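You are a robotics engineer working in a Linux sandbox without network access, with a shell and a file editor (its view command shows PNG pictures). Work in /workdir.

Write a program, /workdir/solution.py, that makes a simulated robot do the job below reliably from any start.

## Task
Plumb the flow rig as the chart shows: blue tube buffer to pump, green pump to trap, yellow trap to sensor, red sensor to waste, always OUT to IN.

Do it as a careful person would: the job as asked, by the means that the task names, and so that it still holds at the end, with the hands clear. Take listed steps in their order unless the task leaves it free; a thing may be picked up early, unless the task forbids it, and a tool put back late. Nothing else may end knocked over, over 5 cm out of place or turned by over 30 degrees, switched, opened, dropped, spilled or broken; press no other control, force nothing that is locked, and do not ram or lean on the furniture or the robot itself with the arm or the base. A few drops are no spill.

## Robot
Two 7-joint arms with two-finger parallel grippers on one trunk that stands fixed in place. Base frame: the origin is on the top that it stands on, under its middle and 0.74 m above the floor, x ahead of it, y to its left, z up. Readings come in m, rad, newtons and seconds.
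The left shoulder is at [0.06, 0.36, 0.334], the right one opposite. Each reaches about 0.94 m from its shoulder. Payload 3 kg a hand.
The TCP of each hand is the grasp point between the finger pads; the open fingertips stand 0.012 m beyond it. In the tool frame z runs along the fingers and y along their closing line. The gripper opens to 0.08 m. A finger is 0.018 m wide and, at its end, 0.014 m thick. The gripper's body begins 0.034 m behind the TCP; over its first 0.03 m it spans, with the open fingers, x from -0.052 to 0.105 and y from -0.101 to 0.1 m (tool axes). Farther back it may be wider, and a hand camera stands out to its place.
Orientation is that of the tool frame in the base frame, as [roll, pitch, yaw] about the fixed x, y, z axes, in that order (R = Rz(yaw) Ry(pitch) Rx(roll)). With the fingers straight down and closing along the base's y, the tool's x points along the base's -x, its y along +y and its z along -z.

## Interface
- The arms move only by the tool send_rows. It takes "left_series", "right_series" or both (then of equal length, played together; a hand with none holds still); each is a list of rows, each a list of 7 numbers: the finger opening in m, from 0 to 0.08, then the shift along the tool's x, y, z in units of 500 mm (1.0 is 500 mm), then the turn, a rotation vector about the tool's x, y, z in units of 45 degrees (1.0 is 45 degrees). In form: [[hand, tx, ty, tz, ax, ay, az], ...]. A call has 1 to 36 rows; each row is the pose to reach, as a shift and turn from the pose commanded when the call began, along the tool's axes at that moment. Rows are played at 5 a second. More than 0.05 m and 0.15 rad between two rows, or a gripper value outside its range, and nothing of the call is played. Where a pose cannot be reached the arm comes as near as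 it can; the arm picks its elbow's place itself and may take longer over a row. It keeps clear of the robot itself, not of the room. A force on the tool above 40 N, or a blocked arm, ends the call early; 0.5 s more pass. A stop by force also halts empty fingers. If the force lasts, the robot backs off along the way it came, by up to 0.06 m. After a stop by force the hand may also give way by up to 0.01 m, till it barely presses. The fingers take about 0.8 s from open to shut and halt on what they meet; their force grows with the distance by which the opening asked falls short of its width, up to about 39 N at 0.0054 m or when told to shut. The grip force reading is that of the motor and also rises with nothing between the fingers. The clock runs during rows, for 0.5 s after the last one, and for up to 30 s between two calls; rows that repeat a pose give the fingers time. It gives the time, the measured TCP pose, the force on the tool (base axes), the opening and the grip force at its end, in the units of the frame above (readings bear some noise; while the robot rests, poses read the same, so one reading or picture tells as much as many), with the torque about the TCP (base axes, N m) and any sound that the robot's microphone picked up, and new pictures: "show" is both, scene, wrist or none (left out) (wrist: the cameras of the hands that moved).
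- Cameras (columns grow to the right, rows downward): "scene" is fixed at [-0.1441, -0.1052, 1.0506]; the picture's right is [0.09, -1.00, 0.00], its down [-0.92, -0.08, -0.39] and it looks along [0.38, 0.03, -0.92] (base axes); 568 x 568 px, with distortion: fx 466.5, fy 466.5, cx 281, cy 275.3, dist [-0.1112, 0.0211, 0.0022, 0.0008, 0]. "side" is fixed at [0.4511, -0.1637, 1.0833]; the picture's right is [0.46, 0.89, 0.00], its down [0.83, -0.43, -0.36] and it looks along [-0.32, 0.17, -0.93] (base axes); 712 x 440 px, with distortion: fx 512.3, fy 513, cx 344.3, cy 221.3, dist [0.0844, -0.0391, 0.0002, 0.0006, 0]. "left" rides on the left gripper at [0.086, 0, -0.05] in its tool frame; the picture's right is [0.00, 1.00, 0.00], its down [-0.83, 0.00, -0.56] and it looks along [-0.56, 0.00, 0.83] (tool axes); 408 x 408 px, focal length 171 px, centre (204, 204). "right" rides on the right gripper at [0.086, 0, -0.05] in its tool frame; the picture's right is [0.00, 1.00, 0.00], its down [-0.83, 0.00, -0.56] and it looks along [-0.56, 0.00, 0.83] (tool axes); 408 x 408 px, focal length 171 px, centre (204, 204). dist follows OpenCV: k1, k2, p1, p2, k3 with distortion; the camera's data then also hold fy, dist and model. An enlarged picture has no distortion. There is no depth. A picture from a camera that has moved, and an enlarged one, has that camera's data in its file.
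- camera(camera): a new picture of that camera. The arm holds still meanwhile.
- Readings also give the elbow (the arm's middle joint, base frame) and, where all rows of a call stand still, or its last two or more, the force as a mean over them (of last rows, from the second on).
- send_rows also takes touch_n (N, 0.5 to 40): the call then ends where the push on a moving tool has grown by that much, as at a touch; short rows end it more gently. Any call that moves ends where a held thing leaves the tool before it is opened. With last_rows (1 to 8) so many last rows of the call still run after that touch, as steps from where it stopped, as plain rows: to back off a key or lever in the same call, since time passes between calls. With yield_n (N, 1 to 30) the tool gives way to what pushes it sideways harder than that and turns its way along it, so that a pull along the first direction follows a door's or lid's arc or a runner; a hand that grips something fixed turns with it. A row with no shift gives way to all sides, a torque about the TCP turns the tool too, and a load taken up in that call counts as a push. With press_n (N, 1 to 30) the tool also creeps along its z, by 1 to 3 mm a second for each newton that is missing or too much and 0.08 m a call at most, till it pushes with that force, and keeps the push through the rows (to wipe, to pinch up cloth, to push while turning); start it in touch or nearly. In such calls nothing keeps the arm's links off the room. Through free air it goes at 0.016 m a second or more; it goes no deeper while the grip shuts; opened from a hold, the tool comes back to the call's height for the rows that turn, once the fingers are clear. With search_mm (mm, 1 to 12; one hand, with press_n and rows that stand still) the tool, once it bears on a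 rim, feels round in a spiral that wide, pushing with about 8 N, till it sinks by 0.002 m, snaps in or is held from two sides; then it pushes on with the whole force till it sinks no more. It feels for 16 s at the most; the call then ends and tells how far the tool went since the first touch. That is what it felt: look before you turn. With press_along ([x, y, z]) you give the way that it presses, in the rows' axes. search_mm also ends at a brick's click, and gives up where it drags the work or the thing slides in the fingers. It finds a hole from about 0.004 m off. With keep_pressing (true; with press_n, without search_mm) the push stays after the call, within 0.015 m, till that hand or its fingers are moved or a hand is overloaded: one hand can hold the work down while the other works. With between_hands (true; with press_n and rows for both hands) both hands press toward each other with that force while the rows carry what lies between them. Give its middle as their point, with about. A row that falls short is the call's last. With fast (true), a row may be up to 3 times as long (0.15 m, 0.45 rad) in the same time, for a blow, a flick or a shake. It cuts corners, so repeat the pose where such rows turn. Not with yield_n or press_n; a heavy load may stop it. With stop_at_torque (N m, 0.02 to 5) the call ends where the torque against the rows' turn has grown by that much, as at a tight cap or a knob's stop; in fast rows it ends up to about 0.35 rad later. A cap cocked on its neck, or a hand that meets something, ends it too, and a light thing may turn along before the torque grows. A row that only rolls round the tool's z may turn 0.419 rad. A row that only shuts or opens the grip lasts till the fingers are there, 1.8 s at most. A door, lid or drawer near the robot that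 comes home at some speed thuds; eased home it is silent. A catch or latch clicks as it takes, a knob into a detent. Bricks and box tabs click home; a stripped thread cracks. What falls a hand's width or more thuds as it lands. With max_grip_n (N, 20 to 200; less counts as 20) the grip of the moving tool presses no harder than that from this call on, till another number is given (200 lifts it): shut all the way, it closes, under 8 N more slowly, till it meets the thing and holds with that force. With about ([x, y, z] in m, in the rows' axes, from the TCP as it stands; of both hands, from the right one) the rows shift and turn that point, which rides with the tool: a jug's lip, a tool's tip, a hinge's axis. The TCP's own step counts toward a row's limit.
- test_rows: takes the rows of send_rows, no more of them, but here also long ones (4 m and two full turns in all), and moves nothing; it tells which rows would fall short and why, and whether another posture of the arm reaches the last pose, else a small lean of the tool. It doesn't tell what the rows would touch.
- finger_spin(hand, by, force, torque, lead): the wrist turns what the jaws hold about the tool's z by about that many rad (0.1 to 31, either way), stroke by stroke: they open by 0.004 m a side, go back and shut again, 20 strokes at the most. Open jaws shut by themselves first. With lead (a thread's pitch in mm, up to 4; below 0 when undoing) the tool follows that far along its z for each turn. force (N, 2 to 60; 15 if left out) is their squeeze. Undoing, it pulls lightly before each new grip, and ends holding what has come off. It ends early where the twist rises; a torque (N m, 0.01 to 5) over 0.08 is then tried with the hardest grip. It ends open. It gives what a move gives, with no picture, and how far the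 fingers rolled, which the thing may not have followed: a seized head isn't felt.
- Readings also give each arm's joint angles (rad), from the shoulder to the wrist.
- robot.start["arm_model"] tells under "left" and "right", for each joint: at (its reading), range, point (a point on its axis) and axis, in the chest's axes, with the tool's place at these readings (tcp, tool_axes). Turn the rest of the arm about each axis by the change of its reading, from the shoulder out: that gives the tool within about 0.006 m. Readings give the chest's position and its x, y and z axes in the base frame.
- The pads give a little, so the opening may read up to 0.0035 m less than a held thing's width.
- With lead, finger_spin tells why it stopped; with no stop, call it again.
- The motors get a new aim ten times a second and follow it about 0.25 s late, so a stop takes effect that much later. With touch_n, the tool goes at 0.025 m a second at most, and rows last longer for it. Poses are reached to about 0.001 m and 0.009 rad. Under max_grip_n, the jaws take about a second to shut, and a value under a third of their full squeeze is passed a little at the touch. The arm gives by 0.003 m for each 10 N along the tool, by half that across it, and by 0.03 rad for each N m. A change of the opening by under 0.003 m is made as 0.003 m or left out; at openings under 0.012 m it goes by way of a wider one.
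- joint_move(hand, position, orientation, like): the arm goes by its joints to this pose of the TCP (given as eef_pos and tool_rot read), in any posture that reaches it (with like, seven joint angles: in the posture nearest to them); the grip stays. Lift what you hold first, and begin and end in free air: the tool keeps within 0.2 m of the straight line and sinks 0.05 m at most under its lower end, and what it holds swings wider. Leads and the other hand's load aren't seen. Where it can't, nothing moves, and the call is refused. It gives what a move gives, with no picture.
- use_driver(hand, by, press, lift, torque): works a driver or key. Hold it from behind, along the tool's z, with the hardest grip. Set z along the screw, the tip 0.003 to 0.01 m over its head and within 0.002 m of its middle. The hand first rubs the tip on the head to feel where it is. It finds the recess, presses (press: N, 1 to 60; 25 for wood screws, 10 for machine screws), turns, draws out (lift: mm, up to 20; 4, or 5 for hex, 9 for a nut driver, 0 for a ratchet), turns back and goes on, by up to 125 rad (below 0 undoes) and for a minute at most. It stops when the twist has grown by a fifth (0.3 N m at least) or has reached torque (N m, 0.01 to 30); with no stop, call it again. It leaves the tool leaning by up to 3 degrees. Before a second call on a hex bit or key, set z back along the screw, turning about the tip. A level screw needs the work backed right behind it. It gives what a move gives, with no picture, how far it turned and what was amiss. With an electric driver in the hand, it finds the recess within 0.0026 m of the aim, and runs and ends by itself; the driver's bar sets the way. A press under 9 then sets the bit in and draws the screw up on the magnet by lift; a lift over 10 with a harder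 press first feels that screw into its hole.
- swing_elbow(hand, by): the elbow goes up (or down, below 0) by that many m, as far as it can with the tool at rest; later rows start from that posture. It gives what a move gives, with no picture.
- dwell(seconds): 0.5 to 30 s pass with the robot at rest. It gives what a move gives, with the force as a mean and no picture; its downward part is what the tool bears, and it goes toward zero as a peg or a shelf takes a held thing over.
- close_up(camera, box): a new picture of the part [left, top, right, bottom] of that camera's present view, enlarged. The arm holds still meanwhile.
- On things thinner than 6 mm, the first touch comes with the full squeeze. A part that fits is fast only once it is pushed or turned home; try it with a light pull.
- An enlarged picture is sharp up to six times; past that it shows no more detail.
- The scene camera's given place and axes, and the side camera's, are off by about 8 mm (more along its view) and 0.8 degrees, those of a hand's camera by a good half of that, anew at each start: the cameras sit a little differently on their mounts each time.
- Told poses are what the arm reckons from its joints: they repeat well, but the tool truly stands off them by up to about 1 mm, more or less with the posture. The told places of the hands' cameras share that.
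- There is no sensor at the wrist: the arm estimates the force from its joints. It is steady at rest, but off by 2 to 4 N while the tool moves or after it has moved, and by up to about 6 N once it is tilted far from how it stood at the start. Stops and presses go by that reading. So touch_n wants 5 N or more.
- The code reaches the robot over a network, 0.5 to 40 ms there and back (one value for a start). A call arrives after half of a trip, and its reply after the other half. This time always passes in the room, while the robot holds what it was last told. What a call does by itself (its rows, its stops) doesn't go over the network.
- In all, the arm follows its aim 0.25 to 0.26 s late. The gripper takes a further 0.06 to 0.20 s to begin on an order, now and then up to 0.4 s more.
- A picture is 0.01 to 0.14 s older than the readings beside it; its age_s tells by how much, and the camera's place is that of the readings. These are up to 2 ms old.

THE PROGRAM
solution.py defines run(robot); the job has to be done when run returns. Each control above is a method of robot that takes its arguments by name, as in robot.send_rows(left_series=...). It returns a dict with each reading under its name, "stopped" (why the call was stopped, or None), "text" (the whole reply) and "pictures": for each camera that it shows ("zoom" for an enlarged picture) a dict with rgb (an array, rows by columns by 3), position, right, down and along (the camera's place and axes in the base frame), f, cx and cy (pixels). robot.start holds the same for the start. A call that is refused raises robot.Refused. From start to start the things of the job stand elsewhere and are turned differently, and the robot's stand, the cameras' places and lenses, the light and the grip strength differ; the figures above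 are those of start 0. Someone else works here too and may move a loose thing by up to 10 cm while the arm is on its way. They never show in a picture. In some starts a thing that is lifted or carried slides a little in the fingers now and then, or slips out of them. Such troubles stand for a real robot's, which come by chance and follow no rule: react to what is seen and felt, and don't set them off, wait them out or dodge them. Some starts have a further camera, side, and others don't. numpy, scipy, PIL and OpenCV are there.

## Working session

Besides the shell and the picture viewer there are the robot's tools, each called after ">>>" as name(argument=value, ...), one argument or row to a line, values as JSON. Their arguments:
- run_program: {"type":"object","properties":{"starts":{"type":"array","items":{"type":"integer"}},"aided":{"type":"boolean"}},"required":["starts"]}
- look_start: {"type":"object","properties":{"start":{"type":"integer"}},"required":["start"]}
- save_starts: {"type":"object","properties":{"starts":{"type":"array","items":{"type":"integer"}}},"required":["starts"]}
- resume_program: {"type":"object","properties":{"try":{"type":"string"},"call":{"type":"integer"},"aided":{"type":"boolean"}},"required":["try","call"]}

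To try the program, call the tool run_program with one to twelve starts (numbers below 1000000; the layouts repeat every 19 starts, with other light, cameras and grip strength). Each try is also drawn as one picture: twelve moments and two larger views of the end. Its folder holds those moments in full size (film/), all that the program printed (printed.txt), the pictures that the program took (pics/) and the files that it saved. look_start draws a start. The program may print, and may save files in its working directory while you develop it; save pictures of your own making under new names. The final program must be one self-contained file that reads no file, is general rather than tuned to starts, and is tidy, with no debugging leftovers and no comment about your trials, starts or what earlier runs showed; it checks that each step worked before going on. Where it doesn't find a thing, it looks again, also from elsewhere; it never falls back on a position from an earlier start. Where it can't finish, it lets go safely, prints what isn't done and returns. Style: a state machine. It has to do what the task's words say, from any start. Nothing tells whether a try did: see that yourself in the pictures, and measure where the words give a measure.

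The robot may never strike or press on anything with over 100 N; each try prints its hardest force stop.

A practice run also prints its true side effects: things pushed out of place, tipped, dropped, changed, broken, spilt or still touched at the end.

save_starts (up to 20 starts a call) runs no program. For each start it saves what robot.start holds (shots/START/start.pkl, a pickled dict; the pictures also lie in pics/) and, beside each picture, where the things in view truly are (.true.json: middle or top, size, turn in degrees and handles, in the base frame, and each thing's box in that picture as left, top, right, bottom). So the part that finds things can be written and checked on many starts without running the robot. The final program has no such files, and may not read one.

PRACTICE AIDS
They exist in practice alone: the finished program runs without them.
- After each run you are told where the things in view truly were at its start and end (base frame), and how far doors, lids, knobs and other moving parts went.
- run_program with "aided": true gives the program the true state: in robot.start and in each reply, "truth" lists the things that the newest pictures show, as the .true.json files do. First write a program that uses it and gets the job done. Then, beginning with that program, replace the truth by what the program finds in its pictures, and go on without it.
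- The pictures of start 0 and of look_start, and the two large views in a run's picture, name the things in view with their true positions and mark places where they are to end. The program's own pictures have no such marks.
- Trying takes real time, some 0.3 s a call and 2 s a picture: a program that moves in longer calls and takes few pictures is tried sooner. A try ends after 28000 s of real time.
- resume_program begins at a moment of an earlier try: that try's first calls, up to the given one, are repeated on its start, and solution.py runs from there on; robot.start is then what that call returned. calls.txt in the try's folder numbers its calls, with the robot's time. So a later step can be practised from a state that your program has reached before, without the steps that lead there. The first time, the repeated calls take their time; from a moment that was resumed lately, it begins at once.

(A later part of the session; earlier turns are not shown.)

```bash
cd /workdir && cat src/e_job.py
```

```text
# ---------------------------------------------------------------------------------------------
# The state machine
# ---------------------------------------------------------------------------------------------

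MOST_LOOKS = 16  # for one port
MOST_INSPECTIONS = 12
MOST_SETBACKS = 30
PICKING_LIMIT, PLUGGING_LIMIT = 0.125, 0.145  # how far an arm works toward its own side
# Places (x, y, tilt) by way of which the left hand may travel; leaning back unwinds the arm.
DETOURS = ([], [(0.215, -0.04, 8.0)], [(0.22, -0.04, -10.0)])
# How the left hand may turn and roll to get at a port, plainest first; the right one mirrors it.
APPROACHES = np.array([(0, 0), (0, 8), (0, -8), (0, 15), (0, -15), (0, 22), (0, -22), (-2, -15),
                       (-2, -22), (-3.5, -22), (-3.5, -28)])
# Turns and slopes about a port's mouth that free a connector which sticks half way.
ROCKING = [(0, 0), (0, 0), (0, 0), (0, 2), (0, 4), (0, 6), (0, 8), (0, 8), (3, 6), (3, 3), (0, 3),
           (-3, 3), (-3, 0), (0, -2), (0, -4), (0, -4), (0, -1)]


@dataclass
class Effort:
    """What has been tried for the port in hand."""
    port: Port
    looks: int = 0
    rechecked: bool = False
    stuck: set = field(default_factory=set)  # arms that found no good grip as things lie
    too_short: set = field(default_factory=set)  # arms that didn't reach the port
    bad_grips: list = field(default_factory=list)
    used_spots: list = field(default_factory=list)


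class Plumber:
    """Each state is a method that returns the next state; None ends the job."""

    def __init__(self, robot):
        self.robot = robot
        readings = dict(robot.start)
        self.arms = [Arm(robot, readings, "left", 1), Arm(robot, readings, "right", -1)]
        self.arm = None  # the arm at work; the other one is parked
        self.plugged, self.given_up = set(), []
        self.effort = self.grip = self.overview = self.target = self.failed_state = None
        self.crept, self.reseated = [], []  # ports whose connector has crept out a little
        self.connectors, self.clouds = [], {}
        self.setbacks = self.inspections = 0
        self.verified = False

    def run(self):
        state = self.clear_the_way
        while state is not None and self.setbacks < MOST_SETBACKS + 5:
            try:
                state = state()
            except (Setback, self.robot.Refused) as setback:
                print(f"{state.__name__}: {setback}")
                self.setbacks += 1
                self.failed_state, state = state, self.recover
        missing = [str(port) for port in PORTS if port not in self.plugged]
        print("Not done: " + "; ".join(missing) if missing else "All four tubes are plugged in.")

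    # --- getting about ------------------------------------------------------------------------

    @property
    def rig(self):
        return self.arm.rig

    @property
    def popped(self):
        """Whether a connector was heard to come out since the last inspection."""
        return any(arm.heard_pop for arm in self.arms) and self.inspections < MOST_INSPECTIONS

    def other_arm(self):
        return self.arms[self.arm is self.arms[0]]

    def room(self, pose):
        """How far the hand and the connector in it would be from the rig at this pose."""
        if self.rig is None:
            return np.inf
        points = hand_points(pose, self.arm.opening)
        if self.holding() and self.grip.on_collar:
            points = np.r_[points, (pose @ self.grip.held).place([[NOSE[1], 0.0, -NOSE[2]]])]
        return self.rig.clearance(points, self.plugged)

    def slack(self, pose):
        """The length of tube to spare between the hand at this pose and the end that is plugged."""
        if not self.holding() or self.effort.port.partner not in self.plugged:
            return np.inf
        held, stub = min(self.grip.spot, RELIEF[0]), 0.03  # the tube leaves each hold straight
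        tail = (pose @ self.grip.held).place([held - stub, 0.0, 0.0])
        root = self.rig.seat(self.effort.port.partner).at(RELIEF[0] - stub)
        return TUBE_LENGTH + held + RELIEF[0] - 2 * stub - np.linalg.norm(tail - root)

    def routes(self, goal):
        """Ways to the goal that pass over the tubes and clear the rig, the most direct first."""
        here = self.arm.pose
        margin = min(0.005, self.room(here), self.room(goal)) - 0.001
        spare = min(0.0, self.slack(here), self.slack(goal)) - 0.015
        if here.is_near(goal, 0.025, 20) and min(here.position[2], goal.position[2]) > 0.04:
            yield [goal]
        for detour in DETOURS:
            for height, slant in itertools.product(TRAVEL_HEIGHTS, (False, True)):
                start, end = (pose.drawn_back(rise / -pose.axes[2, 2]) if slant else
                              pose.shifted(rise * UP) for pose in (here, goal)
                              for rise in [max(height - pose.position[2], 0.0)])
                middle = [Pose(np.array([x, y * self.arm.side, height]), tool_axes(0.0, tilt))
                          for x, y, tilt in detour]
                way = [here, start, *middle, end, goal]
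                legs = [(a, b) for a, b in zip(way, way[1:]) if not a.is_near(b, 0.002, 0.5)]
                if all(self.room(pose) > margin and self.slack(pose) > spare
                       for a, b in legs for pose in a.towards(b, 0.015)):
                    yield [b for _, b in legs[:-1]] + [goal]
                    break

    def route(self, goal, *then):
        """A way to the goal that the arm can follow, also on through further poses; or None."""
        return next((way for way in self.routes(goal) if self.arm.can_reach(*way, *then)), None)

    def travel(self, goal, step=0.04):
        """Go to the goal, or as near to it as the arm comes."""
        way = self.route(goal) or [*self.routes(goal), None][0]
        if way is None:
            raise Setback("there is no clear way")
        self.arm.move(*way, step=step)

    def first_in_reach(self, options, approach):
        """The first option with a pose that the hand gets to by way of approach(option)."""
        failed = []
        for option in options:
            if len(failed) < 40 and not any(option.pose.is_near(pose, 0.02, 3) for pose in failed):
                if self.route(approach(option), option.pose):
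                    return option
                failed.append(option.pose)
        return None

    def come_up(self):
        """Bring the working hand up to its ready pose, in a posture with the elbow on top."""
        arm = self.arm
        if arm.miss(arm.ready_pose) > 0.01:
            self.travel(arm.ready_pose)
        if arm.pose.position[2] < 0.24:
            raise Setback("the hand doesn't come up")
        if arm.twisted or arm.miss(arm.ready_pose) > 0.01:
            arm.swing_to(arm.ready_pose, WORK_JOINTS)

    def put_arm_away(self):
        if self.arm is not None:
            self.come_up()
            self.arm.swing_to(self.arm.park_pose, PARK_JOINTS)
            self.arm = None

    def take_arm(self, arm):
        if arm is not self.arm:
            self.put_arm_away()
            self.arm = arm
            arm.swing_to(arm.ready_pose, WORK_JOINTS)

    def look(self, points=None):
        """A picture from the working hand, without the connectors that are plugged in."""
        view = self.arm.look(points)
        for port in self.plugged:
            view.hide(self.rig.seat(port).rims(RELIEF[0], COLLAR[1], COLLAR[2] + 0.0015))
        return view

    def holding(self):
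        return (self.grip is not None and self.arm.opening == 0.0
                and self.arm.width > self.grip.widths[0])

    def let_go(self):
        """Open the fingers a little and draw the hand back along them."""
        self.grip = None
        self.arm.set_opening(float(np.clip(self.arm.width + 0.011, 0.018, 0.08)))
        self.arm.move(self.arm.pose.drawn_back(0.024), step=0.012)

    def put_down(self):
        """Lower what the hand holds to just above the table, and let go of it."""
        if self.holding():
            self.arm.feel_to(self.arm.pose.at_height(0.028))
        self.grip = None
        self.arm.set_opening(max(self.arm.opening, 0.025))

    def back_off(self):
        """Get the hand out of a tight place, by the first of a few ways that is free."""
        here = self.arm.pose
        goals = [here.shifted(shift) for shift in (
            [0.015, 0.0, 0.025], [0.0, 0.0, 0.03], [-0.02, 0.0, 0.02], [-0.02, 0.0, 0.0],
            [0.0, -0.04 * np.sign(here.position[1]), 0.01])]
        for goal in sorted(goals, key=lambda goal: -min(self.room(goal), 0.006)):
            if self.room(goal) > 0.0:
                with contextlib.suppress(Setback):
                    return self.arm.move(goal, step=0.015)

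    def can_plug(self, arm):
        return (arm.side * self.rig.mouth(self.effort.port)[1] < PLUGGING_LIMIT
                and arm.name not in self.effort.too_short)

    # --- getting ready ------------------------------------------------------------------------

    def clear_the_way(self):
        """Park both hands high above the far side of the table."""
        for arm in sorted(self.arms, key=lambda arm: arm.side * arm.pose.position[1]):
            x, y, z = arm.pose.position
            arm.opening = 0.08
            arm.move(Pose(np.array([min(x, 0.54), y, max(z, 0.42)]), tool_axes()), arm.park_pose)
            arm.swing_to(arm.park_pose, PARK_JOINTS)
        return self.find_the_rig

    def find_the_rig(self):
        """With each hand: find the rig, then calibrate the camera on its ports."""
        for arm in self.arms:
            for y, tilt in ((0.0, 12.0), (-0.08, 5.0), (0.05, 20.0)):
                if arm.rig is None:
                    self.take_arm(arm)
                    self.come_up()
                    arm.move(Pose(np.array([0.23, y * arm.side, 0.24]), tool_axes(0.0, tilt)))
                    self.calibrate_arm(arm, find_rig(arm.look()))
            if arm.rig is None:
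                print(f"The {arm.name} camera doesn't find the rig.")
                return self.finish
        return self.choose_port

    def calibrate_arm(self, arm, rough):
        if rough is None:
            return
        arm.rig, views, side, result = rough, [], arm.side, None
        try:
            for y, z, yaw, tilt, roll in ((0.03, 0.11, -30, 10, 0), (-0.04, 0.11, 25, 10, 0),
                                          (-0.14, 0.11, 0, 20, 0), (-0.10, 0.16, 0, -10, 15)):
                self.travel(Pose(rough.to_base([-0.065, y * side, z]),
                                 tool_axes(rough.yaw + yaw * side, tilt, roll * side)))
                field_of_view = CAMERA_PLACE + around(UP, 0.82) @ CAMERA_AXES
                views.append(arm.look(arm.pose.place(field_of_view)))
            result = calibrate(views, rough)
        finally:
            arm.mount, arm.rig = result or (np.zeros(6), None)

    # --- finding a connector ------------------------------------------------------------------

    def choose_port(self):
        """Take the tubes in their order; a port that was given up gets a second turn at the end."""
        waiting = [port for port in PORTS
                   if port not in self.plugged and self.given_up.count(port) < 2]
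        if self.crept and not waiting:
            return self.reseat
        if self.popped or not (waiting or self.verified or self.inspections >= MOST_INSPECTIONS):
            return self.inspect
        if not waiting:
            return self.finish
        self.effort = Effort(min(waiting, key=self.given_up.count))
        return self.seek

    def lag(self, end, ends):
        """How far this end of the tube lies from the side that belongs to the port in hand.

        Each end goes to the port on its own side, so that the tube doesn't get twisted."""
        port = self.effort.port
        side = np.sign(self.rig.port_y(port) - self.rig.port_y(port.partner)) * self.rig.axes[:, 1]
        return max(other.centre @ side for other in ends) - end.centre @ side

    def seek(self):
        """Look over the whole table for a loose end of the right colour, and choose an arm."""
        effort, arm = self.effort, self.arm
        if self.popped:
            return self.inspect
        if effort.looks >= MOST_LOOKS:
            self.given_up.append(effort.port)
            return self.choose_port
        arm.opening = 0.08
        if arm.twisted:
            self.come_up()
        y = (0.0, -0.1, 0.04)[effort.looks // 2 % 3] * arm.side
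        self.travel(Pose(np.array([self.rig.origin[0] - 0.02, y, 0.24]), tool_axes(0.0, -20.0)))
        self.overview = self.look()
        loose = [port for port in (effort.port, effort.port.partner) if port not in self.plugged]
        ends = spot_connectors([self.overview], effort.port.colour, self.rig, (-0.4, 0.4),
                               (COLLAR[2],), 0.3)[:len(loose)]
        ends = [end for end in ends if end.quality > ends[0].quality - 0.25]
        if not ends:
            self.target = self.rig.to_base([-0.1, (0.0, 0.17, -0.17)[effort.looks % 3], 0.0])
            return self.survey
        if effort.looks == 0 and effort.port.partner not in self.given_up:
            # The farther port comes first: then the leading end tows the other one behind it.
            middle = np.mean([end.centre[1] for end in ends])
            effort.port = max(loose, key=lambda port: abs(self.rig.mouth(port)[1] - middle))
        ends = sorted(ends, key=lambda end: self.lag(end, ends))
        end = ends[effort.looks // 4 % len(ends)]
        close = [one.centre for one in ends if np.linalg.norm(one.centre - end.centre) < 0.1]
        self.target = np.mean(close, axis=0)
        self.take_arm(min(self.arms, key=lambda arm: self.arm_cost(arm, end.centre[1])))
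        return self.survey

    def arm_cost(self, arm, y):
        """Arms work best on the side away from them; the one that can plug is preferred."""
        return (10.0 * (arm.name in self.effort.stuck) + 5.0 * (arm.side * y > PICKING_LIMIT)
                + 2.0 * (not self.can_plug(arm)) + 0.5 * (arm is not self.arm)
                + 8.0 * max(arm.side * y, arm.side * self.rig.mouth(self.effort.port)[1], 0.03))

    def survey(self):
        """Measure the connectors and the tubes about the target from three sides."""
        effort, side, views = self.effort, self.arm.side, []
        effort.looks += 1
        self.arm.opening = 0.08
        x, y = self.rig.origin[0], -side * np.clip(-side * self.target[1], 0.0, 0.12)
        for place, tilt in (([x - 0.02, y, 0.18], -20.0),
                            ([x - 0.075, y + 0.08 * side, 0.16], -6.0),
                            ([x - 0.075, y - 0.08 * side, 0.16], -6.0)):
            self.travel(Pose(np.array(place), tool_axes(0.0, tilt)))
            views.append(self.look(around(self.target - [0.02, 0.0, 0.0], 0.11)))
        self.connectors = measure_connectors(views, effort.port.colour, self.rig, self.target)
< truncated lines 306-309 >
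...oduct((effort.port, effort.port.partner),
                                                 self.connectors):
            depth, beside = self.depth_in(port, connector)
            if beside < 0.003 and depth > NOSE[1] - NOSE[0] - 0.0015:
                self.plugged.add(port)
                return self.choose_port
        return self.choose_grip if self.connectors else self.seek

    def depth_in(self, port, connector):
        """How deep the nose's tip is in the port, and how far from the port's axis."""
        depth, side, height = (connector.at(NOSE[1]) - self.rig.mouth(port)) @ self.rig.axes
        return depth, np.hypot(side, height)

    def choose_grip(self):
        """Take the cheapest grip that the arm reaches; if there is none, let the other arm try."""
        effort, colour, grips = self.effort, self.effort.port.colour, []
        others = np.concatenate([cloud for name, cloud in self.clouds.items() if name != colour])
        for connector in self.connectors:
            lag = self.lag(connector, self.connectors)
            for grip in possible_grips(connector, effort.port, self.clouds[colour], others,
                                       self.rig, self.plugged):
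                grip.cost += min(100.0 * lag, 3.0)
                grip.cost += 1.5 * (grip.fit_to_plug and not self.can_plug(self.arm))
                for bad in effort.bad_grips:
                    grip.cost += 2.0 * np.exp(-np.linalg.norm(grip.pose.position - bad) / 0.01)
                grips.append(grip)
        grips.sort(key=lambda grip: grip.cost)
        self.arm.opening = 0.025
        self.grip = self.first_in_reach(grips, lambda grip: grip.way_in[0])
        if self.grip is not None:
            return self.hover
        effort.stuck = {self.arm.name}
        return self.seek

    # --- taking it ----------------------------------------------------------------------------

    def hover(self):
        """Stand over the place to be gripped and check that the connector still lies there."""
        grip, effort = self.grip, self.effort
        above, colour = grip.way_in[0], effort.port.colour
        self.arm.opening = grip.opening
        self.travel(above)
        if self.arm.miss(above) > 0.008:
            self.note_bad_grip()
            raise Setback("the hand doesn't get over the connector")
        view = self.look(around(grip.point, 0.035, 0.01))
        if grip.on_collar:
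            seen = fit_connector([view], colour, grip.connector, (0.004, 0.004, 0.0003, 8, 1))
            shift = np.linalg.norm(seen.centre - grip.connector.centre)
            there = seen.quality > 0.6 and shift < 0.003
        else:
            there = view.sample(view.paints[colour], around(grip.point, 0.002)[None]).max() > 0.5
        if there or effort.rechecked:
            effort.rechecked = False
            return self.take
        effort.rechecked, self.grip = True, None
        return self.seek

    def note_bad_grip(self):
        """Shun this place from now on; after three bad grips the other arm gets a turn."""
        self.effort.bad_grips.append(self.grip.pose.position)
        if len(self.effort.bad_grips) % 3 == 0:
            self.effort.stuck = {self.arm.name}

    def take(self):
        """Feel down to the connector, shut the fingers and judge by their width what they hold."""
        grip, arm, effort = self.grip, self.arm, self.effort
        if arm.feel_to(*grip.way_in[1:]) < 0.006:
            arm.set_opening(0.0)
        if not self.holding() or arm.width > grip.widths[1]:
            self.note_bad_grip()
            self.let_go()
            return self.seek
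        effort.stuck = set()
        grip.fit_to_plug &= arm.pose.is_near(grip.pose, 0.003, 5)
        grip.held = arm.pose.inverse() @ grip.pose @ grip.held
        grip.held.position[1] = 0.0
        depth, beside = self.depth_in(effort.port, grip.connector)
        if depth > 0.0 and beside < 0.005 and grip.fit_to_plug:
            return self.press
        arm.move(arm.pose.drawn_back(0.024), step=0.012)
        return self.carry if grip.fit_to_plug and self.can_plug(arm) else self.lay_out

    def free_space(self, place):
        """How far the other tubes are from a place on the table, as the overview showed them."""
        span, view = np.arange(-0.04, 0.041, 0.002), self.overview
        lying = place * [1, 1, 0] + grid(span, span, [TUBE_RADIUS])[:, :, 0]
        rise = PORT_HEIGHT + 0.008 + self.rig.to_rig(lying)[..., :1] / 3  # of a tube from a port
        hanging = lying + np.clip(rise, 0.0, PORT_HEIGHT) * UP
        hung = {port.colour for port in self.plugged}
        taken = np.any([view.sample(paint, hanging if colour in hung else lying) > 0.4
                        for colour, paint in view.paints.items()
                        if colour != self.effort.port.colour], axis=0)
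        distance = np.linalg.norm((lying - place) * [1.2, 1.0, 0.0], axis=2)
        return distance[taken].min() if taken.any() else 0.04

    def laying_places(self):
        """Poses in which the hand could set its connector down for a better grip, best first."""
        grip, arm, effort = self.grip, self.arm, self.effort
        plugger = arm if self.can_plug(arm) else self.other_arm()
        tether = self.rig.mouth(effort.port.partner)
        best_y = 0.8 * grip.connector.centre[1] + 0.2 * self.rig.mouth(effort.port)[1]
        best_depth = 0.06 if MODULE_TOPS[effort.port.module][1] > 0.15 else 0.075
        places = []
        for depth, y in itertools.product((0.05, 0.06, 0.075, 0.09, 0.11, 0.14),
                                          np.arange(-0.18, 0.181, 0.015)):
            place = np.array([self.rig.to_base([-depth, y, 0.0])[0], y, COLLAR[2]])
            cost = 30 * abs(depth - best_depth) + 9 * abs(y - best_y)
            if effort.port.partner in self.plugged:
                if np.linalg.norm(place - tether) > 0.21:
                    continue
                cost += 60 * max(0.04 - abs(y - tether[1]), 0.0)
            cost += 100 * max(0.035 - self.free_space(place), 0.0)
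            cost += 40 * (max(plugger.side * y - 0.04, 0.0) + max(arm.side * y - 0.06, 0.0))
            cost += sum(np.exp(-np.linalg.norm(place - used) / 0.02) for used in effort.used_spots)
            places.append((cost, place))
        places, options = sorted(places, key=lambda place: place[0])[:50], []
        spare = min(0.015, self.slack(arm.pose) + 0.02)
        for (cost, place), heading, pitch in itertools.product(places, range(-180, 180, 15),
                                                               (0, 10, -10)):
            pose = Pose(place, attitude(self.rig.yaw + heading, pitch)) @ grip.held.inverse()
            height = max(pose.position[2] + abs(pitch) / 3000, lowest_height(pose.axes))
            pose = pose.at_height(height + 0.001)
            if (strain(pose) < 2.5 and pose.place(HAND_BODY)[:, 2].min() > 0.012
                    and self.slack(pose) > spare and self.room(pose) > 0.005):
                total = cost + abs(heading) / 25 + abs(pitch) / 30 + strain(pose)
                options.append(replace(grip, point=place, pose=pose, cost=total))
        return sorted(options, key=lambda option: option.cost)

    def lay_out(self):
        """Lay the connector in a free place before the rig, pointing at it, for a better grip."""
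        arm, effort = self.arm, self.effort
        chosen = self.first_in_reach(self.laying_places(), lambda one: one.pose.shifted(0.025 * UP))
        if chosen is None:
            self.note_bad_grip()
            self.put_down()
            self.back_off()
            return self.seek
        self.target = chosen.point
        effort.used_spots.append(self.target)
        self.travel(chosen.pose.shifted(0.025 * UP), step=0.025)
        if not self.holding():
            raise Setback("the connector slipped out")
        arm.feel_to(chosen.pose)
        carry_on = self.grip.on_collar and self.can_plug(arm) and effort.looks < MOST_LOOKS
        self.let_go()
        return self.survey if carry_on and not arm.twisted else self.seek

    # --- plugging it --------------------------------------------------------------------------

    def plug_pose(self, gap, yaw, roll):
        """The hand's pose that holds the nose that gap before the port.

        The nose points up a little, as the push bends the wrist the other way. Further pushes
        with the same grip try other slopes."""
        axes = attitude(self.rig.yaw + yaw, (2, 6, -2)[self.grip.presses % 3], roll)
        tip = self.rig.mouth(self.effort.port) - gap * self.rig.inward
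        return Pose(tip - NOSE[1] * axes[:, 0], axes) @ self.grip.held.inverse()

    def way_to_port(self):
        """Poses that lead before the port, the last being the one to press from; or None."""
        for yaw, roll in self.arm.side * APPROACHES:
            before = self.plug_pose(0.012, 3 * yaw, roll)
            start, home = self.plug_pose(0.004, yaw, roll), self.plug_pose(-0.011, yaw, roll)
            if self.rig.clearance(home.place(HAND_BODY), self.plugged) > 0.0015:
                way = self.route(before, start, home)
                if way:
                    return way + [start]
        return None

    def carry(self):
        """Bring the connector before its port."""
        way = self.way_to_port()
        if way is None:
            self.effort.too_short = {self.arm.name} if self.can_plug(self.other_arm()) else set()
            return self.lay_out
        self.arm.move(*way[:-1], step=0.025)
        return self.aim

    def aim(self):
        """Look how the connector now sits in the fingers, and set its nose before the hole."""
        arm, grip = self.arm, self.grip
        if not self.holding():
            raise Setback("the connector slipped out")
        expected = arm.pose @ grip.held
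        view = arm.look(around(expected.position, 0.015, 0.015))
        seen = measure_held(view, self.effort.port.colour, expected)
        if seen is None:
            grip.held = arm.pose.inverse() @ expected.shifted(-0.012 * UP)  # it may hang lower
            return self.lay_out
        grip.held = arm.pose.inverse() @ seen
        grip.held.position[1] = 0.0
        way = grip.presses < 3 and grip.lean < MOST_LEAN and self.way_to_port()
        if not way:
            return self.lay_out
        arm.move(*way, step=0.008)
        if arm.miss(way[-1]) > 0.006:
            raise Setback("the hand doesn't get to the port")
        return self.press

    def press(self):
        """Press the connector in, feeling for the hole and if need be rocking it, till it snaps."""
        arm, port, inward = self.arm, self.effort.port, self.rig.inward
        snapped = arm.push([arm.pose] * 3, inward, search_mm=5)
        if not snapped and self.holding():
            mouth = Pose(self.rig.mouth(port), self.rig.axes)
            hand = mouth.inverse() @ arm.pose
            poses = [mouth @ Pose(np.zeros(3), attitude(*turn)) @ hand for turn in ROCKING]
            snapped = arm.push(poses, inward)
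        if snapped:
            self.plugged.add(port)
            self.verified = False
            self.let_go()
            return self.choose_port
        self.grip.presses += 1
        arm.move(arm.pose.shifted(-0.02 * inward), step=0.005)
        return self.aim

    # --- checking and ending ------------------------------------------------------------------

    def inspect(self):
        """Look at every port; those whose collar doesn't meet the panel are to be done again."""
        self.inspections += 1
        for arm in self.arms:
            arm.heard_pop = False
        arm, unseen, self.crept = self.arm, set(self.plugged), []
        arm.opening = 0.08
        if arm.twisted:
            self.come_up()
        for y in -arm.side * np.array([0.17, 0.0, -0.17, 0.1, -0.1]):
            seats = {port: self.rig.seat(port) for port in unseen
                     if abs(self.rig.port_y(port) - y) < 0.13}
            if not seats:
                continue
            place = self.rig.to_base([-0.05, y, 0.15])
            place[1] = arm.side * np.clip(arm.side * place[1], -0.18, 0.08)
            self.travel(Pose(place, tool_axes(self.rig.yaw, -5.0)))
            view = arm.look(np.concatenate([around(seat.centre, 0.03) for seat in seats.values()]))
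            gaps = {}
            for port, seat in seats.items():
                seen = fit_connector([view], port.colour, seat, (0.004, 0.001, 0.0001, 2, 1))
                gap = (seat.centre - seen.centre) @ self.rig.inward
                if seen.quality > 0.6 and gap < 0.0035:
                    gaps[port] = gap
            unseen -= set(gaps)
            flush = min([0.0002, *gaps.values()])
            self.crept += [port for port, gap in gaps.items()
                           if gap - flush > 0.0005 + 0.001 * self.reseated.count(port)]
        self.plugged -= unseen
        self.verified = True
        return self.choose_port

    def reseat(self):
        """Take hold of a connector that has crept out a little, and press it home again."""
        self.effort, self.verified = Effort(self.crept.pop()), False
        self.reseated.append(self.effort.port)
        self.take_arm(self.arm if self.can_plug(self.arm) else self.other_arm())
        arm, seat = self.arm, self.rig.seat(self.effort.port)
        self.grip = make_grip(seat, PLUG_SPOT, seat.at(PLUG_SPOT), seat.axis, self.rig.yaw, 24.0,
                              0.009)
        arm.opening = self.grip.opening + 0.003
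        for yaw, roll in arm.side * APPROACHES:
            home = self.plug_pose(NOSE[0] - NOSE[1], yaw, roll)
            if self.rig.clearance(home.place(HAND_BODY), self.plugged) > 0.002:
                way = self.route(home.drawn_back(0.03), home)
                if way:
                    arm.move(*way)
                    if arm.feel_to(home) < 0.003:
                        arm.set_opening(0.0)
                    if self.holding():
                        arm.push([arm.pose] * 5, self.rig.inward)
                    self.let_go()
                    break
        return self.choose_port

    def recover(self):
        """After a setback: put down what is held, get the hand clear and look afresh."""
        arm = self.arm
        if arm is None:
            return self.clear_the_way if self.setbacks < MOST_SETBACKS else None
        if self.holding() and self.failed_state in (self.take, self.carry, self.aim, self.press):
            self.back_off()
            return self.lay_out
        self.put_down()
        self.back_off()
        if self.setbacks >= MOST_SETBACKS:
            return self.finish
        if any(arm.rig is None for arm in self.arms):
            return self.find_the_rig
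        busy = self.effort is not None and self.effort.port not in self.plugged
        return self.seek if busy else self.choose_port

    def finish(self):
        self.put_arm_away()
        return None


def run(robot):
    Plumber(robot).run()
```

```bash
cd /workdir && cat src/b_see.py
```

```text
# ---------------------------------------------------------------------------------------------
# Seeing
# ---------------------------------------------------------------------------------------------

class View:
    """A picture of a hand's camera, with that camera's place corrected for its mount."""

    def __init__(self, picture, tool, mount, white):
        self.rgb = np.asarray(picture["rgb"], np.float32) / (255.0 * np.float32(white))
        self.grey = self.rgb.mean(axis=2)
        self.hsv = cv2.cvtColor(cv2.GaussianBlur(self.rgb, (0, 0), 0.7) + 0.01, cv2.COLOR_RGB2HSV)
        self.paints = {colour: self.paint(*spec) for colour, spec in PAINTS.items()}
        self.hidden = np.zeros_like(self.grey)
        self.focal = picture["f"]
        self.middle = np.array([picture["cx"], picture["cy"]]) - 0.5
        self.tool = tool
        self.told_origin = np.array(picture["position"])
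        self.told_axes = np.array([picture["right"], picture["down"], picture["along"]])
        self.remount(mount)

    def remount(self, mount):
        """mount: the camera's shift and turn (rad) from its told place, in the tool's axes."""
        self.origin = self.told_origin + self.tool @ mount[:3]
        self.axes = self.told_axes @ Rotation.from_rotvec(self.tool @ mount[3:]).as_matrix().T

    def paint(self, hue, tolerance, none, full):
        near = np.clip((tolerance - np.abs(wrap(self.hsv[..., 0] - hue))) / 5.0 + 0.5, 0, 1)
        return near * np.clip((self.hsv[..., 1] - none) / (full - none), 0, 1)

    def hide(self, corners):
        """Disregard what lies behind or within the convex body with these corners."""
        pixels = np.clip(self.project(corners), -1e4, 1e4).astype(np.int32)
        cv2.fillConvexPoly(self.hidden, cv2.convexHull(pixels), 1.0)
        for paint in self.paints.values():
            paint[self.hidden > 0] = 0.0

    def covered(self, colour):
        """Where something else may hide a thing of this colour."""
        others = [paint for name, paint in self.paints.items() if name != colour]
        return np.max(others + [self.hidden], axis=0)

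    def project(self, points):
        local = (points - self.origin) @ self.axes.T
        return self.middle + self.focal * local[..., :2] / np.maximum(local[..., 2:], 1e-3)

    def rays(self, pixels):
        flat = (pixels - self.middle) / self.focal
        return np.concatenate([flat, np.ones_like(flat[..., :1])], axis=-1) @ self.axes

    def pixel_size(self, points):
        return (points - self.origin) @ self.axes[2] / self.focal

    def shows(self, point, margin=0):
        pixel = self.project(point)
        return bool(np.all(pixel > margin) and np.all(pixel < len(self.grey) - 1 - margin))

    def sample(self, image, points, outside=0.0):
        """The image's values where a two-dimensional array of points appears."""
        where = np.clip(self.project(points), -1e4, 1e4).astype(np.float32)
        return cv2.remap(image, where, None, cv2.INTER_LINEAR, borderValue=outside)


def white_of(picture):
    """The colour cast of a camera, from a picture that shows mostly grey and white things."""
    rgb = cv2.blur(np.asarray(picture["rgb"], np.float32), (5, 5)).reshape(-1, 3)
    rgb = rgb[(rgb.min(axis=1) > 30) & (rgb.max(axis=1) < 245)]
    return np.median(rgb / rgb.mean(axis=1, keepdims=True), axis=0) if len(rgb) else np.ones(3)


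def find_rig(view):
    """The rig's rough place, by the light and dark pattern of its front; None if it isn't seen."""
    grey = cv2.GaussianBlur(view.grey, (0, 0), 1.0)
    middles = np.array([Rig.module_y(module) for module in MODULES])
    across = (middles[:, None] + MODULE_WIDTH * np.array([-0.42, 0.0, 0.42])).ravel()
    ends = (middles[0] + MODULE_WIDTH / 2 + 0.012) * np.array([1, -1])
    groups = [(1.0, grid([0.0], across, [0.058])), (1.0, grid([0.007], across, [MODULE_HEIGHT])),
              (1.0, grid([0.0], middles, [0.02, 0.035])), (0.4, grid([0.0], across, [BAND_HEIGHT])),
              (0.3, grid([0.0], middles[1:] + MODULE_PITCH / 2, [0.04, 0.06, 0.08])),
              (0.5, grid([0.0], [Rig.port_y(port) for port in PORTS], [PORT_HEIGHT])),
              (0.6, grid([0.0], ends, [0.04, 0.06, 0.08])), (0.6, grid([-0.01], middles, [0.0]))]
    points = np.concatenate([group.reshape(-1, 3) for _, group in groups])
    light = np.concatenate([np.full(group.size // 3, value) for value, group in groups])
    light = unit(light - light.mean())
    places = grid(np.arange(0.18, 0.42, 0.003), np.arange(-0.18, 0.18, 0.004), [0.0])
    places = places.reshape(-1, 1, 3)
    best, found = 0.6, None
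    for yaw in np.arange(-20.0, 20.1, 1.0):
        seen = view.sample(grey, places + points @ attitude(yaw).T, float(grey.mean()))
        seen -= seen.mean(axis=1, keepdims=True)
        score = seen @ light / (np.linalg.norm(seen, axis=1) + 0.02)
        if score.max() > best:
            best, found = score.max(), Rig(*places[score.argmax(), 0], yaw)
    return found


def match_ports(view, rig, slack):
    """The pixels of the empty ports that the view shows within slack of their expected places."""
    step, half = 0.0004, 27
    radius = step * np.linalg.norm(grid(*[np.arange(-half, half + 1)] * 2), axis=-1)
    model = np.select([radius < PORT_HOLE, radius < PORT_RING], [0.2, 0.6], 1.0)
    model = cv2.GaussianBlur(model.astype(np.float32), (0, 0), 1.2)
    reach = int(slack / step)
    span = step * np.arange(-half - reach, half + reach + 1)
    patch = grid([0.0], span, span)[0] @ rig.axes.T
    scores = {port: cv2.matchTemplate(view.sample(view.grey, rig.mouth(port) + patch), model,
                                      cv2.TM_CCOEFF_NORMED)
              for port in PORTS if view.shows(rig.mouth(port))}
    matches = {}
    for port, score in scores.items():
        i, j = np.unravel_index(score.argmax(), score.shape)
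        if score[i, j] < 0.85 or min(i, j) < 1 or max(i, j) >= 2 * reach:
            continue
        fine = [0.5 * (a - c) / min(a - 2 * b + c, -1e-9)
                for a, b, c in (score[i - 1:i + 2, j], score[i, j - 1:j + 2])]
        shift = step * (np.array([i, j]) + fine - reach)
        matches[port] = view.project(rig.mouth(port) + rig.axes[:, 1:] @ shift)
    return matches


def calibrate(views, rig):
    """The camera's mount and the rig's place that best explain the ports in all the views.

    Returns None if too few ports are seen or if they don't agree."""
    state = np.r_[np.zeros(6), rig.pose]
    spread = np.array([0.005] * 3 + [0.008] * 3 + [0.05, 0.05, 0.0001, 10.0])
    expected = state.copy()

    def errors(guess):
        placed, parts = Rig(*guess[6:]), [0.2 * (guess - expected) / spread]
        for view, found in zip(views, matches):
            view.remount(guess[:6])
            for port, pixel in found.items():
                mouth = placed.mouth(port)
                parts.append((view.project(mouth) - pixel) * view.pixel_size(mouth) * 1000)
        return np.concatenate(parts)

    for slack in (0.024, 0.008, 0.003):
        matches = [match_ports(view, Rig(*state[6:]), slack) for view in views]
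        if sum(len(found) >= 2 for found in matches) < 3:
            return None
        state = least_squares(errors, state, loss="soft_l1", f_scale=0.3, x_scale=spread).x
        miss = np.abs(errors(state)[len(state):])
    return (state[:6], Rig(*state[6:])) if np.median(miss) < 0.5 else None


def outline_distance(view, connector, pixels):
    """How far the pixels lie outside the outline of the connector's coloured parts."""
    distances = []
    for part in (COLLAR, RELIEF, (RELIEF[0] - 0.008, RELIEF[0], TUBE_RADIUS)):
        rims = view.project(connector.rims(*part))
        hull = rims[cv2.convexHull(rims.astype(np.float32), returnPoints=False)[:, 0]]
        edges = np.roll(hull, -1, axis=0) - hull + 1e-9
        normals = unit(edges[:, ::-1] * [1, -1])
        distances.append((pixels @ normals.T - (hull * normals).sum(axis=1)).max(axis=1))
    return np.min(distances, axis=0)


def fit_connector(views, colour, guess, spread, rounds=2):
    """Move a guessed connector till its outline covers its colour in all the views.

    spread: how far it may be off along its axis, sideways, upward, in heading and in pitch."""
    frame = attitude(heading_of(guess.axis), pitch_of(guess.axis))
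    spread, state = np.array([*spread, 0.0002]), np.zeros(6)  # the last one swells the outline
    views = [view for view in views if view.shows(guess.centre, 5)]

    def moved(change):
        change = change * spread
        return Connector(guess.centre + frame @ change[:3], frame @ attitude(*change[3:5])[:, 0])

    def cover(change, view, pixels):
        outside = outline_distance(view, moved(change), pixels) * view.pixel_size(guess.centre)
        return 0.5 - 0.5 * np.tanh((outside - (change[5] - 0.5) * spread[5]) / 0.0006)

    def errors(change):
        return np.concatenate([change] + [0.3 * (cover(change, view, pixels) - seen) * weight
                                          for view, pixels, seen, weight in patches])

    if not views:
        return Connector(guess.centre, guess.axis, 0.0)
    for _ in range(rounds):
        patches, connector = [], moved(state)
        for view in views:
            size = view.pixel_size(guess.centre)
            pixels = view.project(connector.centre) + grid(
                *[np.arange(-0.026, 0.026, 0.0007) / size] * 2).reshape(-1, 2)
            keep = (outline_distance(view, connector, pixels) * size < 0.004) & np.all(
                (pixels > 0) & (pixels < len(view.grey) - 1), axis=1)
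            where = pixels[None, keep].astype(np.float32)
            seen, other = (cv2.remap(image, where, None, cv2.INTER_LINEAR)[0]
                           for image in (view.paints[colour], view.covered(colour)))
            patches.append((view, pixels[keep], seen, 1.0 - other))
        state = least_squares(errors, state, max_nfev=12, ftol=1e-3, xtol=1e-3).x
    connector, overlaps = moved(state), []
    for view, pixels, seen, weight in patches:
        model = cover(state, view, pixels)
        overlaps.append((np.minimum(model, seen) * weight).sum()
                        / max((np.maximum(model, seen) * weight).sum(), 1.0))
    connector.quality = float(np.mean(overlaps))
    return connector


def connector_stencil(heading, step):
    """Weights that favour a connector with that heading on a map of one colour."""
    span = step * np.arange(-int(0.028 / step), int(0.028 / step) + 1)
    along, side, _ = np.moveaxis(grid(span, span, [0.0])[:, :, 0] @ attitude(heading), -1, 0)
    side = np.abs(side)
    beside = (along > COLLAR[0] + 0.001) & (along < COLLAR[1] - 0.001)
    behind = (along > RELIEF[0] - 0.005) & (along < COLLAR[0] - 0.002)
    ahead = (along > COLLAR[1] + 0.002) & (along < COLLAR[1] + 0.007)
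    parts = ((0.5, beside & (side < 0.003)), (0.4, beside & (side > 0.003) & (side < 0.0058)),
             (0.1, behind & (side < 0.002)), (-0.4, beside & (side > 0.0085) & (side < 0.011)),
             (-0.3, behind & (side > 0.0055) & (side < 0.009)), (-0.3, ahead & (side < 0.004)))
    return sum(weight * part / part.sum() for weight, part in parts).astype(np.float32)


def spot_connectors(views, colour, rig, y_range, heights, least):
    """Rough places of the connectors of one colour in front of the rig, the likeliest first."""
    step = 0.0012
    xs, ys = np.arange(-rig.origin[0] - 0.02, 0.0, step), np.arange(*y_range, step)
    headings = np.arange(0.0, 360.0, 15.0)
    stencils = [connector_stencil(heading, step) for heading in headings]
    others = [view.covered(colour) for view in views]
    best = np.zeros((len(xs), len(ys)), np.float32)
    best_height, best_heading = best.copy(), best.copy()
    for height in heights:
        points = rig.to_base(grid(xs, ys, [height])[:, :, 0])
        own = np.array([view.sample(view.paints[colour], points) for view in views])
        hidden = np.array([view.sample(other, points, 1.0) for view, other in zip(views, others)])
        solid = np.minimum((own + 0.8 * hidden).min(axis=0), own.max(axis=0) + 0.4 * hidden.min(0))
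        if not solid.any():
            continue
        for heading, stencil in zip(headings, stencils):
            score = cv2.filter2D(solid, -1, stencil, borderType=cv2.BORDER_CONSTANT) - height
            better = score > best
            best[better] = score[better]
            best_height[better], best_heading[better] = height, heading
    found = []
    while best.max() > least and len(found) < 5:
        i, j = np.unravel_index(best.argmax(), best.shape)
        found.append(Connector(rig.to_base([xs[i], ys[j], best_height[i, j]]),
                               attitude(rig.yaw + best_heading[i, j])[:, 0], float(best[i, j])))
        way = attitude(best_heading[i, j])[1::-1, 0] / step
        ends = [tuple(int(value) for value in [j, i] + along * way) for along in (-0.02, 0.006)]
        cv2.line(best, *ends, 0.0, int(0.018 / step))
    return found


def settled(connector):
    """The connector resting on the table, if it was measured to lie about that low."""
    axis = connector.axis if abs(pitch_of(connector.axis)) > 2.5 else connector.axis * [1, 1, 0]
    resting = Connector(connector.centre.copy(), unit(axis), connector.quality)
    resting.centre[2] -= resting.rims(*COLLAR)[:, 2].min()
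    return resting if connector.centre[2] < resting.centre[2] + 0.0015 else connector


def measure_connectors(views, colour, rig, near):
    """The connectors of one colour near a place, measured in several views."""
    y = rig.to_rig(near)[1]
    heights = (0.0065, 0.011, 0.017, 0.024, 0.032, 0.040, PORT_HEIGHT)
    found = []
    for rough in spot_connectors(views, colour, rig, (y - 0.12, y + 0.12), heights, 0.45):
        fits = [fit_connector(views, colour, Connector(rough.centre, sign * rough.axis),
                              (0.005, 0.005, 0.005, 15, 15)) for sign in (1, -1)]
        found.append(settled(max(fits, key=lambda fit: fit.quality)))
    kept = []
    for fit in sorted(found, key=lambda fit: -fit.quality):
        sight = unit(fit.centre - views[0].origin)
        apart = [np.linalg.norm(np.cross(fit.centre - one.centre, sight)) for one in kept]
        if fit.quality > 0.65 and min(apart, default=1.0) > 0.011:
            kept.append(fit)
    return kept[:2]


def measure_held(view, colour, expected):
    """The pose of a connector between the fingers, seen from behind; None if it doesn't show.

    Slid and pitched versions of the expected pose are scored by the edges at its three rims."""
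    smooth = cv2.GaussianBlur(view.rgb, (0, 0), 1.5)
    tint = cv2.cvtColor(np.float32([[[PAINTS[colour][0], 1, 1]]]), cv2.COLOR_HSV2RGB)[0, 0]
    tint = unit(tint - tint.mean())
    rear, front, radius = COLLAR[0] + 0.001, COLLAR[1] - 0.0005, COLLAR[2] - 0.0002  # chamfered
    face, side = expected.place([rear, 0.0, 0.0]), expected.axes[:, 1]
    sight = unit(face - view.origin)
    slides = grid(np.linspace(-0.009, 0.009, 7), np.linspace(-0.0012, 0.0012, 7),
                  np.linspace(-0.01, 0.01, 51)).reshape(-1, 3)
    faces = face + slides @ np.array([sight, side, np.cross(sight, side)])
    best, found = 1.35, None
    for pitch in range(-40, 51, 2):
        axes = expected.axes @ attitude(0.0, pitch)
        outward = CIRCLE @ axes[:, 1:].T

        def edge(along, size):
            """The colours just inside a rim, and their step to those just outside."""
            middles = faces[:, None] + (along - rear) * axes[:, 0]
            inside, outside = (view.sample(smooth, middles + (size + offset) * outward)
                               for offset in (-0.0003, 0.0003))
            return inside, inside - outside

        inside, step = edge(rear, radius)
        score = np.tanh(np.linalg.norm(step, axis=2) / 0.06) * np.clip(inside @ tint / 0.08, 0, 1)
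        step = edge(RELIEF[0] + 0.0007, RELIEF[2] - 0.0001)[1]
        score += np.tanh(np.linalg.norm(step, axis=2) / 0.03)
        to_camera = unit(view.origin - face - (front - rear) * axes[:, 0] - radius * outward)
        in_sight = np.clip((to_camera * outward).sum(axis=1) / 0.08, 0, 1)
        score += 1.5 * in_sight * (np.tanh(edge(front, radius)[1] @ tint / 0.04) - 0.55)
        score = score.mean(axis=1) - 0.002 * abs(pitch) - 12.5 * np.abs(slides[:, 0])
        if score.max() > best:
            best, found = score.max(), Pose(faces[score.argmax()] - rear * axes[:, 0], axes)
    return found if found and stray_share(view, colour, found) < 0.08 else None


def stray_share(view, colour, pose):
    """How much of the thick coloured thing between the fingers lies outside a connector's pose."""
    size = view.pixel_size(pose.position)
    disc = cv2.getStructuringElement(cv2.MORPH_ELLIPSE, (int(0.0045 / size) * 2 + 1,) * 2)
    coloured = (view.paints[colour] > 0.4).astype(np.uint8)
    pixels = np.argwhere(cv2.morphologyEx(coloured, cv2.MORPH_OPEN, disc, borderValue=0))[::7, ::-1]
    pixels = pixels[np.abs(pixels[:, 0] - view.project(pose.position)[0]) * size < COLLAR[2]]
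    outside = outline_distance(view, Connector(pose.position, pose.axes[:, 0]), pixels) * size
    return np.count_nonzero(outside > 0.0012) / max(len(pixels), 1)


def nose_points(views, colour, rig, near):
    """Points (x, y, z, radius) on the white noses of the connectors of one colour near a place."""
    y = rig.to_rig(near)[1]
    found = spot_connectors(views, colour, rig, (y - 0.12, y + 0.12), (0.0065, 0.011), 0.6)
    points = [np.r_[point, NOSE[2]] for one in found for point in one.at([0.014, 0.018])]
    return np.reshape(points, (-1, 4))


def tube_points(views, colour, rig):
    """Points (x, y, z, radius) on the middle line of a tube, as the first view shows it."""
    ridges, gaps = [], []
    for view in views:
        depth = cv2.distanceTransform((view.paints[colour] > 0.5).astype(np.uint8), cv2.DIST_L2, 5)
        ridge = (depth > 1.5) & (depth > cv2.dilate(depth, np.ones((5, 5))) - 0.8)
        gap = cv2.distanceTransform((~ridge).astype(np.uint8), cv2.DIST_L2, 5)
        ridges.append((ridge, depth))
        gaps.append(np.where(view.covered(colour) > 0.5, np.minimum(gap, 2.5), gap))
    first, (ridge, depth) = views[0], ridges[0]
    rows, columns = np.nonzero(ridge)
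    rays = first.rays(np.stack([columns, rows], axis=1).astype(float))
    down = rays[:, 2] < -0.2
    rays, widths = rays[down][:20000], depth[rows, columns][down][:20000]
    if not len(rays):
        return np.zeros((0, 4))
    heights = np.arange(TUBE_RADIUS, 0.08, 0.001)
    points = first.origin + rays[:, None] * ((heights - first.origin[2]) / rays[:, 2:])[..., None]
    miss = sum(np.minimum(view.sample(gap, points, 3.5), 8.0)
               for view, gap in zip(views[1:], gaps[1:])) / max(len(views) - 1, 1)
    level = (miss + 25.0 * heights).argmin(axis=1)
    index = np.arange(len(level))
    points, miss = points[index, level], miss[index, level]
    radii = np.clip(widths * first.pixel_size(points), TUBE_RADIUS, COLLAR[2])
    cloud = np.c_[points, radii][(miss < 4.0) & (rig.to_rig(points)[:, 0] < 0.0)]
    _, cell = np.unique(np.round(cloud[:, :2] / 0.002), axis=0, return_inverse=True)
    cell = cell.ravel()
    return np.array([np.median(cloud[cell == k], axis=0) for k in np.unique(cell)]).reshape(-1, 4)


def trace_tube(connector, cloud, length=0.15, step=0.006):
    """Follow a tube back from its connector: a list of (distance, point, way to the connector)."""
    point, way, trace = connector.at(RELIEF[0]), -connector.axis, []
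    for distance in np.arange(-RELIEF[0] + step, length, step):
        ahead = point + step * way
        near = cloud[np.linalg.norm((cloud[:, :3] - ahead) * [1, 1, 0.4], axis=1) < 0.0045, :3]
        if len(near):
            way = unit(way + unit(np.median(near, axis=0) - point))
            point = point + step * way
            trace.append((distance, point, -way))
        elif distance - (trace[-1][0] if trace else -RELIEF[0]) > 3.5 * step:
            break
        else:
            point = ahead
    return trace
```

```bash
cd /workdir && sed -n 300,312p src/e_job.py; python3 dev/sum.py 021_start27; cat dev/sum.py
```

```text
        for place, tilt in (([x - 0.02, y, 0.18], -20.0),
                            ([x - 0.075, y + 0.08 * side, 0.16], -6.0),
                            ([x - 0.075, y - 0.08 * side, 0.16], -6.0)):
            self.travel(Pose(np.array(place), tool_axes(0.0, tilt)))
            views.append(self.look(around(self.target - [0.02, 0.0, 0.0], 0.11)))
        self.connectors = measure_connectors(views, effort.port.colour, self.rig, self.target)
        self.clouds = {colour: np.r_[tube_points(views, colour, self.rig),
                                     nose_points(views, colour, self.rig, self.target)]
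                       for colour in PAINTS}
        for port, connector in itertools.product((effort.port, effort.port.partner),
                                                 self.connectors):
            depth, beside = self.depth_in(port, connector)
            if beside < 0.003 and depth > NOSE[1] - NOSE[0] - 0.0015:

#40 b:BUFFO r v11 c(263,-3,6 h-15 p0 q93) c(250,-51,6 h-15 p0 q92) G(y-5 t30 s-11 $0.9 plug) w11.5 aim15 L(210,16,28 y-0 t28)
#71 b:BUFFO r v17 c(221,17,6 h-14 p0 q91) c(220,-3,6 h0 p0 q91) G(y-14 t13 s-33 $4.2) w2.2 L(186,-15,18 y0 t13)
#99 b:BUFFO r v22 c(218,8,6 h21 p0 q93) c(221,-14,7 h-7 p-5 q92) G(y10 t-28 s-45 $5.3 side-8,-1) w3.3 L(176,30,20 y0 t-28)
#124 b:BUFFO r v27 c(218,40,6 h18 p0 q84) c(218,19,8 h-14 p-6 q83) G(y11 t-28 s-93 $5.5) w1.5
#147 b:BUFFO r v32 c(218,19,8 h-14 p-6 q84) c(218,40,6 h18 p0 q83) G(y9 t-28 s-141 $6.0)
#172 b:BUFFO r v37 c(218,39,6 h18 p0 q83) c(218,19,8 h-15 p-6 q83) G(y12 t-28 s-129 $5.9) w2.2 L(95,165,46 y-0 t-38)
#209 b:BUFFO r v42 c(188,89,14 h-25 p4 q92) c(199,110,17 h-44 p9 q87) G(y-46 t13 s-33 $4.4) w2.6 L(187,180,16 y0 t13)
#234 b:BUFFO r v47 c(221,178,6 h-9 p0 q94) c(188,88,13 h-27 p1 q93) G(y-9 t26 s-7 $0.1 plug) w11.8 aim51 P <snap@256>
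#264 b:PUMPI r v53 c(188,89,14 h-27 p0 q92) G(y-17 t18 s-11 $0.5 plug) w11.5 aim57 P <snap@286>
#298 g:TRAPI l v59 c(149,-186,6 h-11 p0 q93) c(159,-137,6 h-11 p0 q92) G(y-11 t13 s-7 $0.2 plug) w11.8 aim63 P <snap@327>
#335 g:PUMPO l v65 c(161,-74,6 h-72 p0 q92) G(y-52 t18 s-7 $0.9 plug) w11.8 aim69 P <snap@357>
#369 y:SENSI r v71 c(104,180,6 h-14 p0 q91) c(86,131,6 h-14 p0 q91) G(y-14 t-28 s-7 $1.9) w11.5 L(196,74,19 y0 t-18)
#394 y:SENSI r v75 c(202,87,9 h14 p-12 q93) c(136,191,8 h42 p5 q92) G(y24 t7 s-11 $2.2 plug) w11.5 aim79 P <snap@416>
#424 y:TRAPO r v81 c(122,152,6 h74 p0 q93) G(y64 t-0 s-16 $5.7) w11.8 L(214,75,18 y0 t-0)
#446 y:TRAPO r v85 c(217,96,9 h42 p-14 q90) G(y44 t13 s-69 $4.9) w3.0 L(162,60,16 y-0 t13)
#471 y:TRAPO r v90 c(208,90,11 h42 p-14 q91) G(y32 t7 s-16 $3.0 side7,4) w11.8 L(187,75,22 y0 t21)
#499 y:TRAPO r v95 c(199,84,13 h37 p-8 q93) G(y27 t7 s-7 $0.6 plug) w11.8 aim99 P <snap@521>
#526 r:WASTI r v101 c(226,124,6 h55 p0 q77) c(215,135,6 h35 p0 q74) G(y34 t13 s-105 $6.3 side10,-15) w2.6 L <pop@548>(130,-60,42 y-0 t3) [INSPECT]
#568 g:PUMPO r v110 c(256,-87,7 h-29 p-4 q84) G(y-23 t-28 s-117 $11.1 side2,6) touch w1.5
#591 g:PUMPO r v115 c(255,-86,7 h-29 p-4 q84) G(y1 t30 s-11 $7.9 plug) w11.5 <pop@609> aim119 L(234,-26,28 y0 t36) [INSPECT]
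#632 g:PUMPO r v125 c(245,-22,6 h-12 p0 q82) G(y-14 t13 s-45 $5.2 side-2,25) w3.0 L(160,15,20 y0 t13)
#660 g:PUMPO r v130 c(209,13,7 h-7 p-5 q93) G(y-7 t22 s-11 $0.2 plug) w11.5 aim134 P <snap@682>
#690 y:SENSI r v136 c(219,-56,7 h-34 p-3 q89) G(y-26 t-0 s-69 $5.6 side-10,-22) w2.2 L(124,15,32 y0 t-10)
#718 y:SENSI r v141 c(190,-15,8 h-33 p-6 q86) G(y-33 t13 s-7 $0.8 plug side-4,24) w11.1 aim145 P aim146 P !the connector slipped out [RECOVER] <pop, pop@752>
#756 y:SENSI r v148 c(246,46,16 h13 p29 q74) G(y10 t13 s-33 $7.3 side-21,-22) touch w0.0 [INSPECT] <pop@775> [INSPECT]
#791 b:PUMPI r v158 c(203,-8,8 h-68 p-5 q90) G(y-38 t22 s5 $4.0) w11.8 L(209,165,28 y0 t28)
#819 b:PUMPI r v163 c(206,156,11 h-4 p-12 q92) G(y-36 t-28 s-117 $5.6) w2.2 L(121,149,44 y-15 t-38)
#848 b:PUMPI r v168 c(236,129,9 h-1 p-17 q90) G(y-1 t7 s-7 $0.4 plug) w11.5 aim172 P <snap@870>
#878 g:PUMPO r v174 c(268,102,6 h-49 p0 q84) c(150,148,10 h27 p-19 q83) G(y-0 t13 s-57 $5.0) w3.0 L
import sys,re
import numpy as np
run=sys.argv[1]; a=int(sys.argv[2]) if len(sys.argv)>2 else 0; b=int(sys.argv[3]) if len(sys.argv)>3 else 1e9
n=0; st=''; line=''; out=[]; view=0; first=True
def nums(s): return [float(x) for x in re.findall(r'-?\d+\.?\d*',s)]
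for l in open(f'runs/{run}/dev.txt'):
    m=re.match(r'\s+#(\d+)',l)
    if m: n=int(m[1])
    if not a<=n<=b: continue
    if l[0]!=' ':
        w=l.split(); st=w[0] if w else st
        if st=='SURVEY': line+=f"\n#{n} {w[1][0]}:{w[4][:4]}{w[5][0]} {w[6][0]}"; first=True
        elif st in('INSPECT','RESEAT','RECOVER','FINISH'): line+=f' [{st}]'
        elif st=='PRESS': line+=' P'
        elif st=='LAY_OUT': line+=' L'
    elif m and ' view ' in l:
        view=int(l.split()[-1])
        if st=='SURVEY' and first: line+=f' v{view}'; first=False
        if st=='AIM': line+=f' aim{view}'
    elif l.startswith('  conn'): v=nums(l); line+=f" c({v[0]*1000:.0f},{v[1]*1000:.0f},{v[2]*1000:.0f} h{v[3]:.0f} p{v[4]:.0f} q{v[5]*100:.0f})"
    elif l.startswith('  grip'): v=nums(l); line+=f" G(y{v[3]:.0f} t{v[4]:.0f} s{v[6]*1000:.0f} ${v[8]:.1f}{' plug' if 'plug' in l else ''}{' side%.0f,%.0f'%tuple(v[9:11]) if any(v[9:11]) else ''})"
    elif l.startswith('  SETBACK'): line+=' !'+re.sub(r'stopped in row \d+ \(\w+ hand\): ','',l[10:].strip())[:32]
    elif l.startswith('      held'): line+=' None' if 'held None' in l else ''
    elif l.startswith('      fit') and st=='HOVER': v=nums(l); line+='' if v[-1]>0.6 and np.hypot(*v[:2])<3 else f' moved{v[:2]}q{v[-1]}'
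    elif m:
        if st=='TAKE' and 'touch_n' in l and 'stopped' in l: line+=' touch'
        if st=='TAKE' and 'touch_n' in prev: line+=f" w{float(re.search(r' w (\S+)',l)[1])*1000:.1f}"
        if st=='LAY_OUT' and 'touch_n' in l: v=nums(l.split(' p ')[1]); line+=f"({v[0]*1000:.0f},{v[1]*1000:.0f},{v[2]*1000:.0f} y{v[3]:.0f} t{v[4]:.0f})"
        h=re.search(r'heard: ([^|]*)',l)
        if h: line+=f" <{h[1].strip()}@{n}>"
    if m: prev=l
print(line)
```

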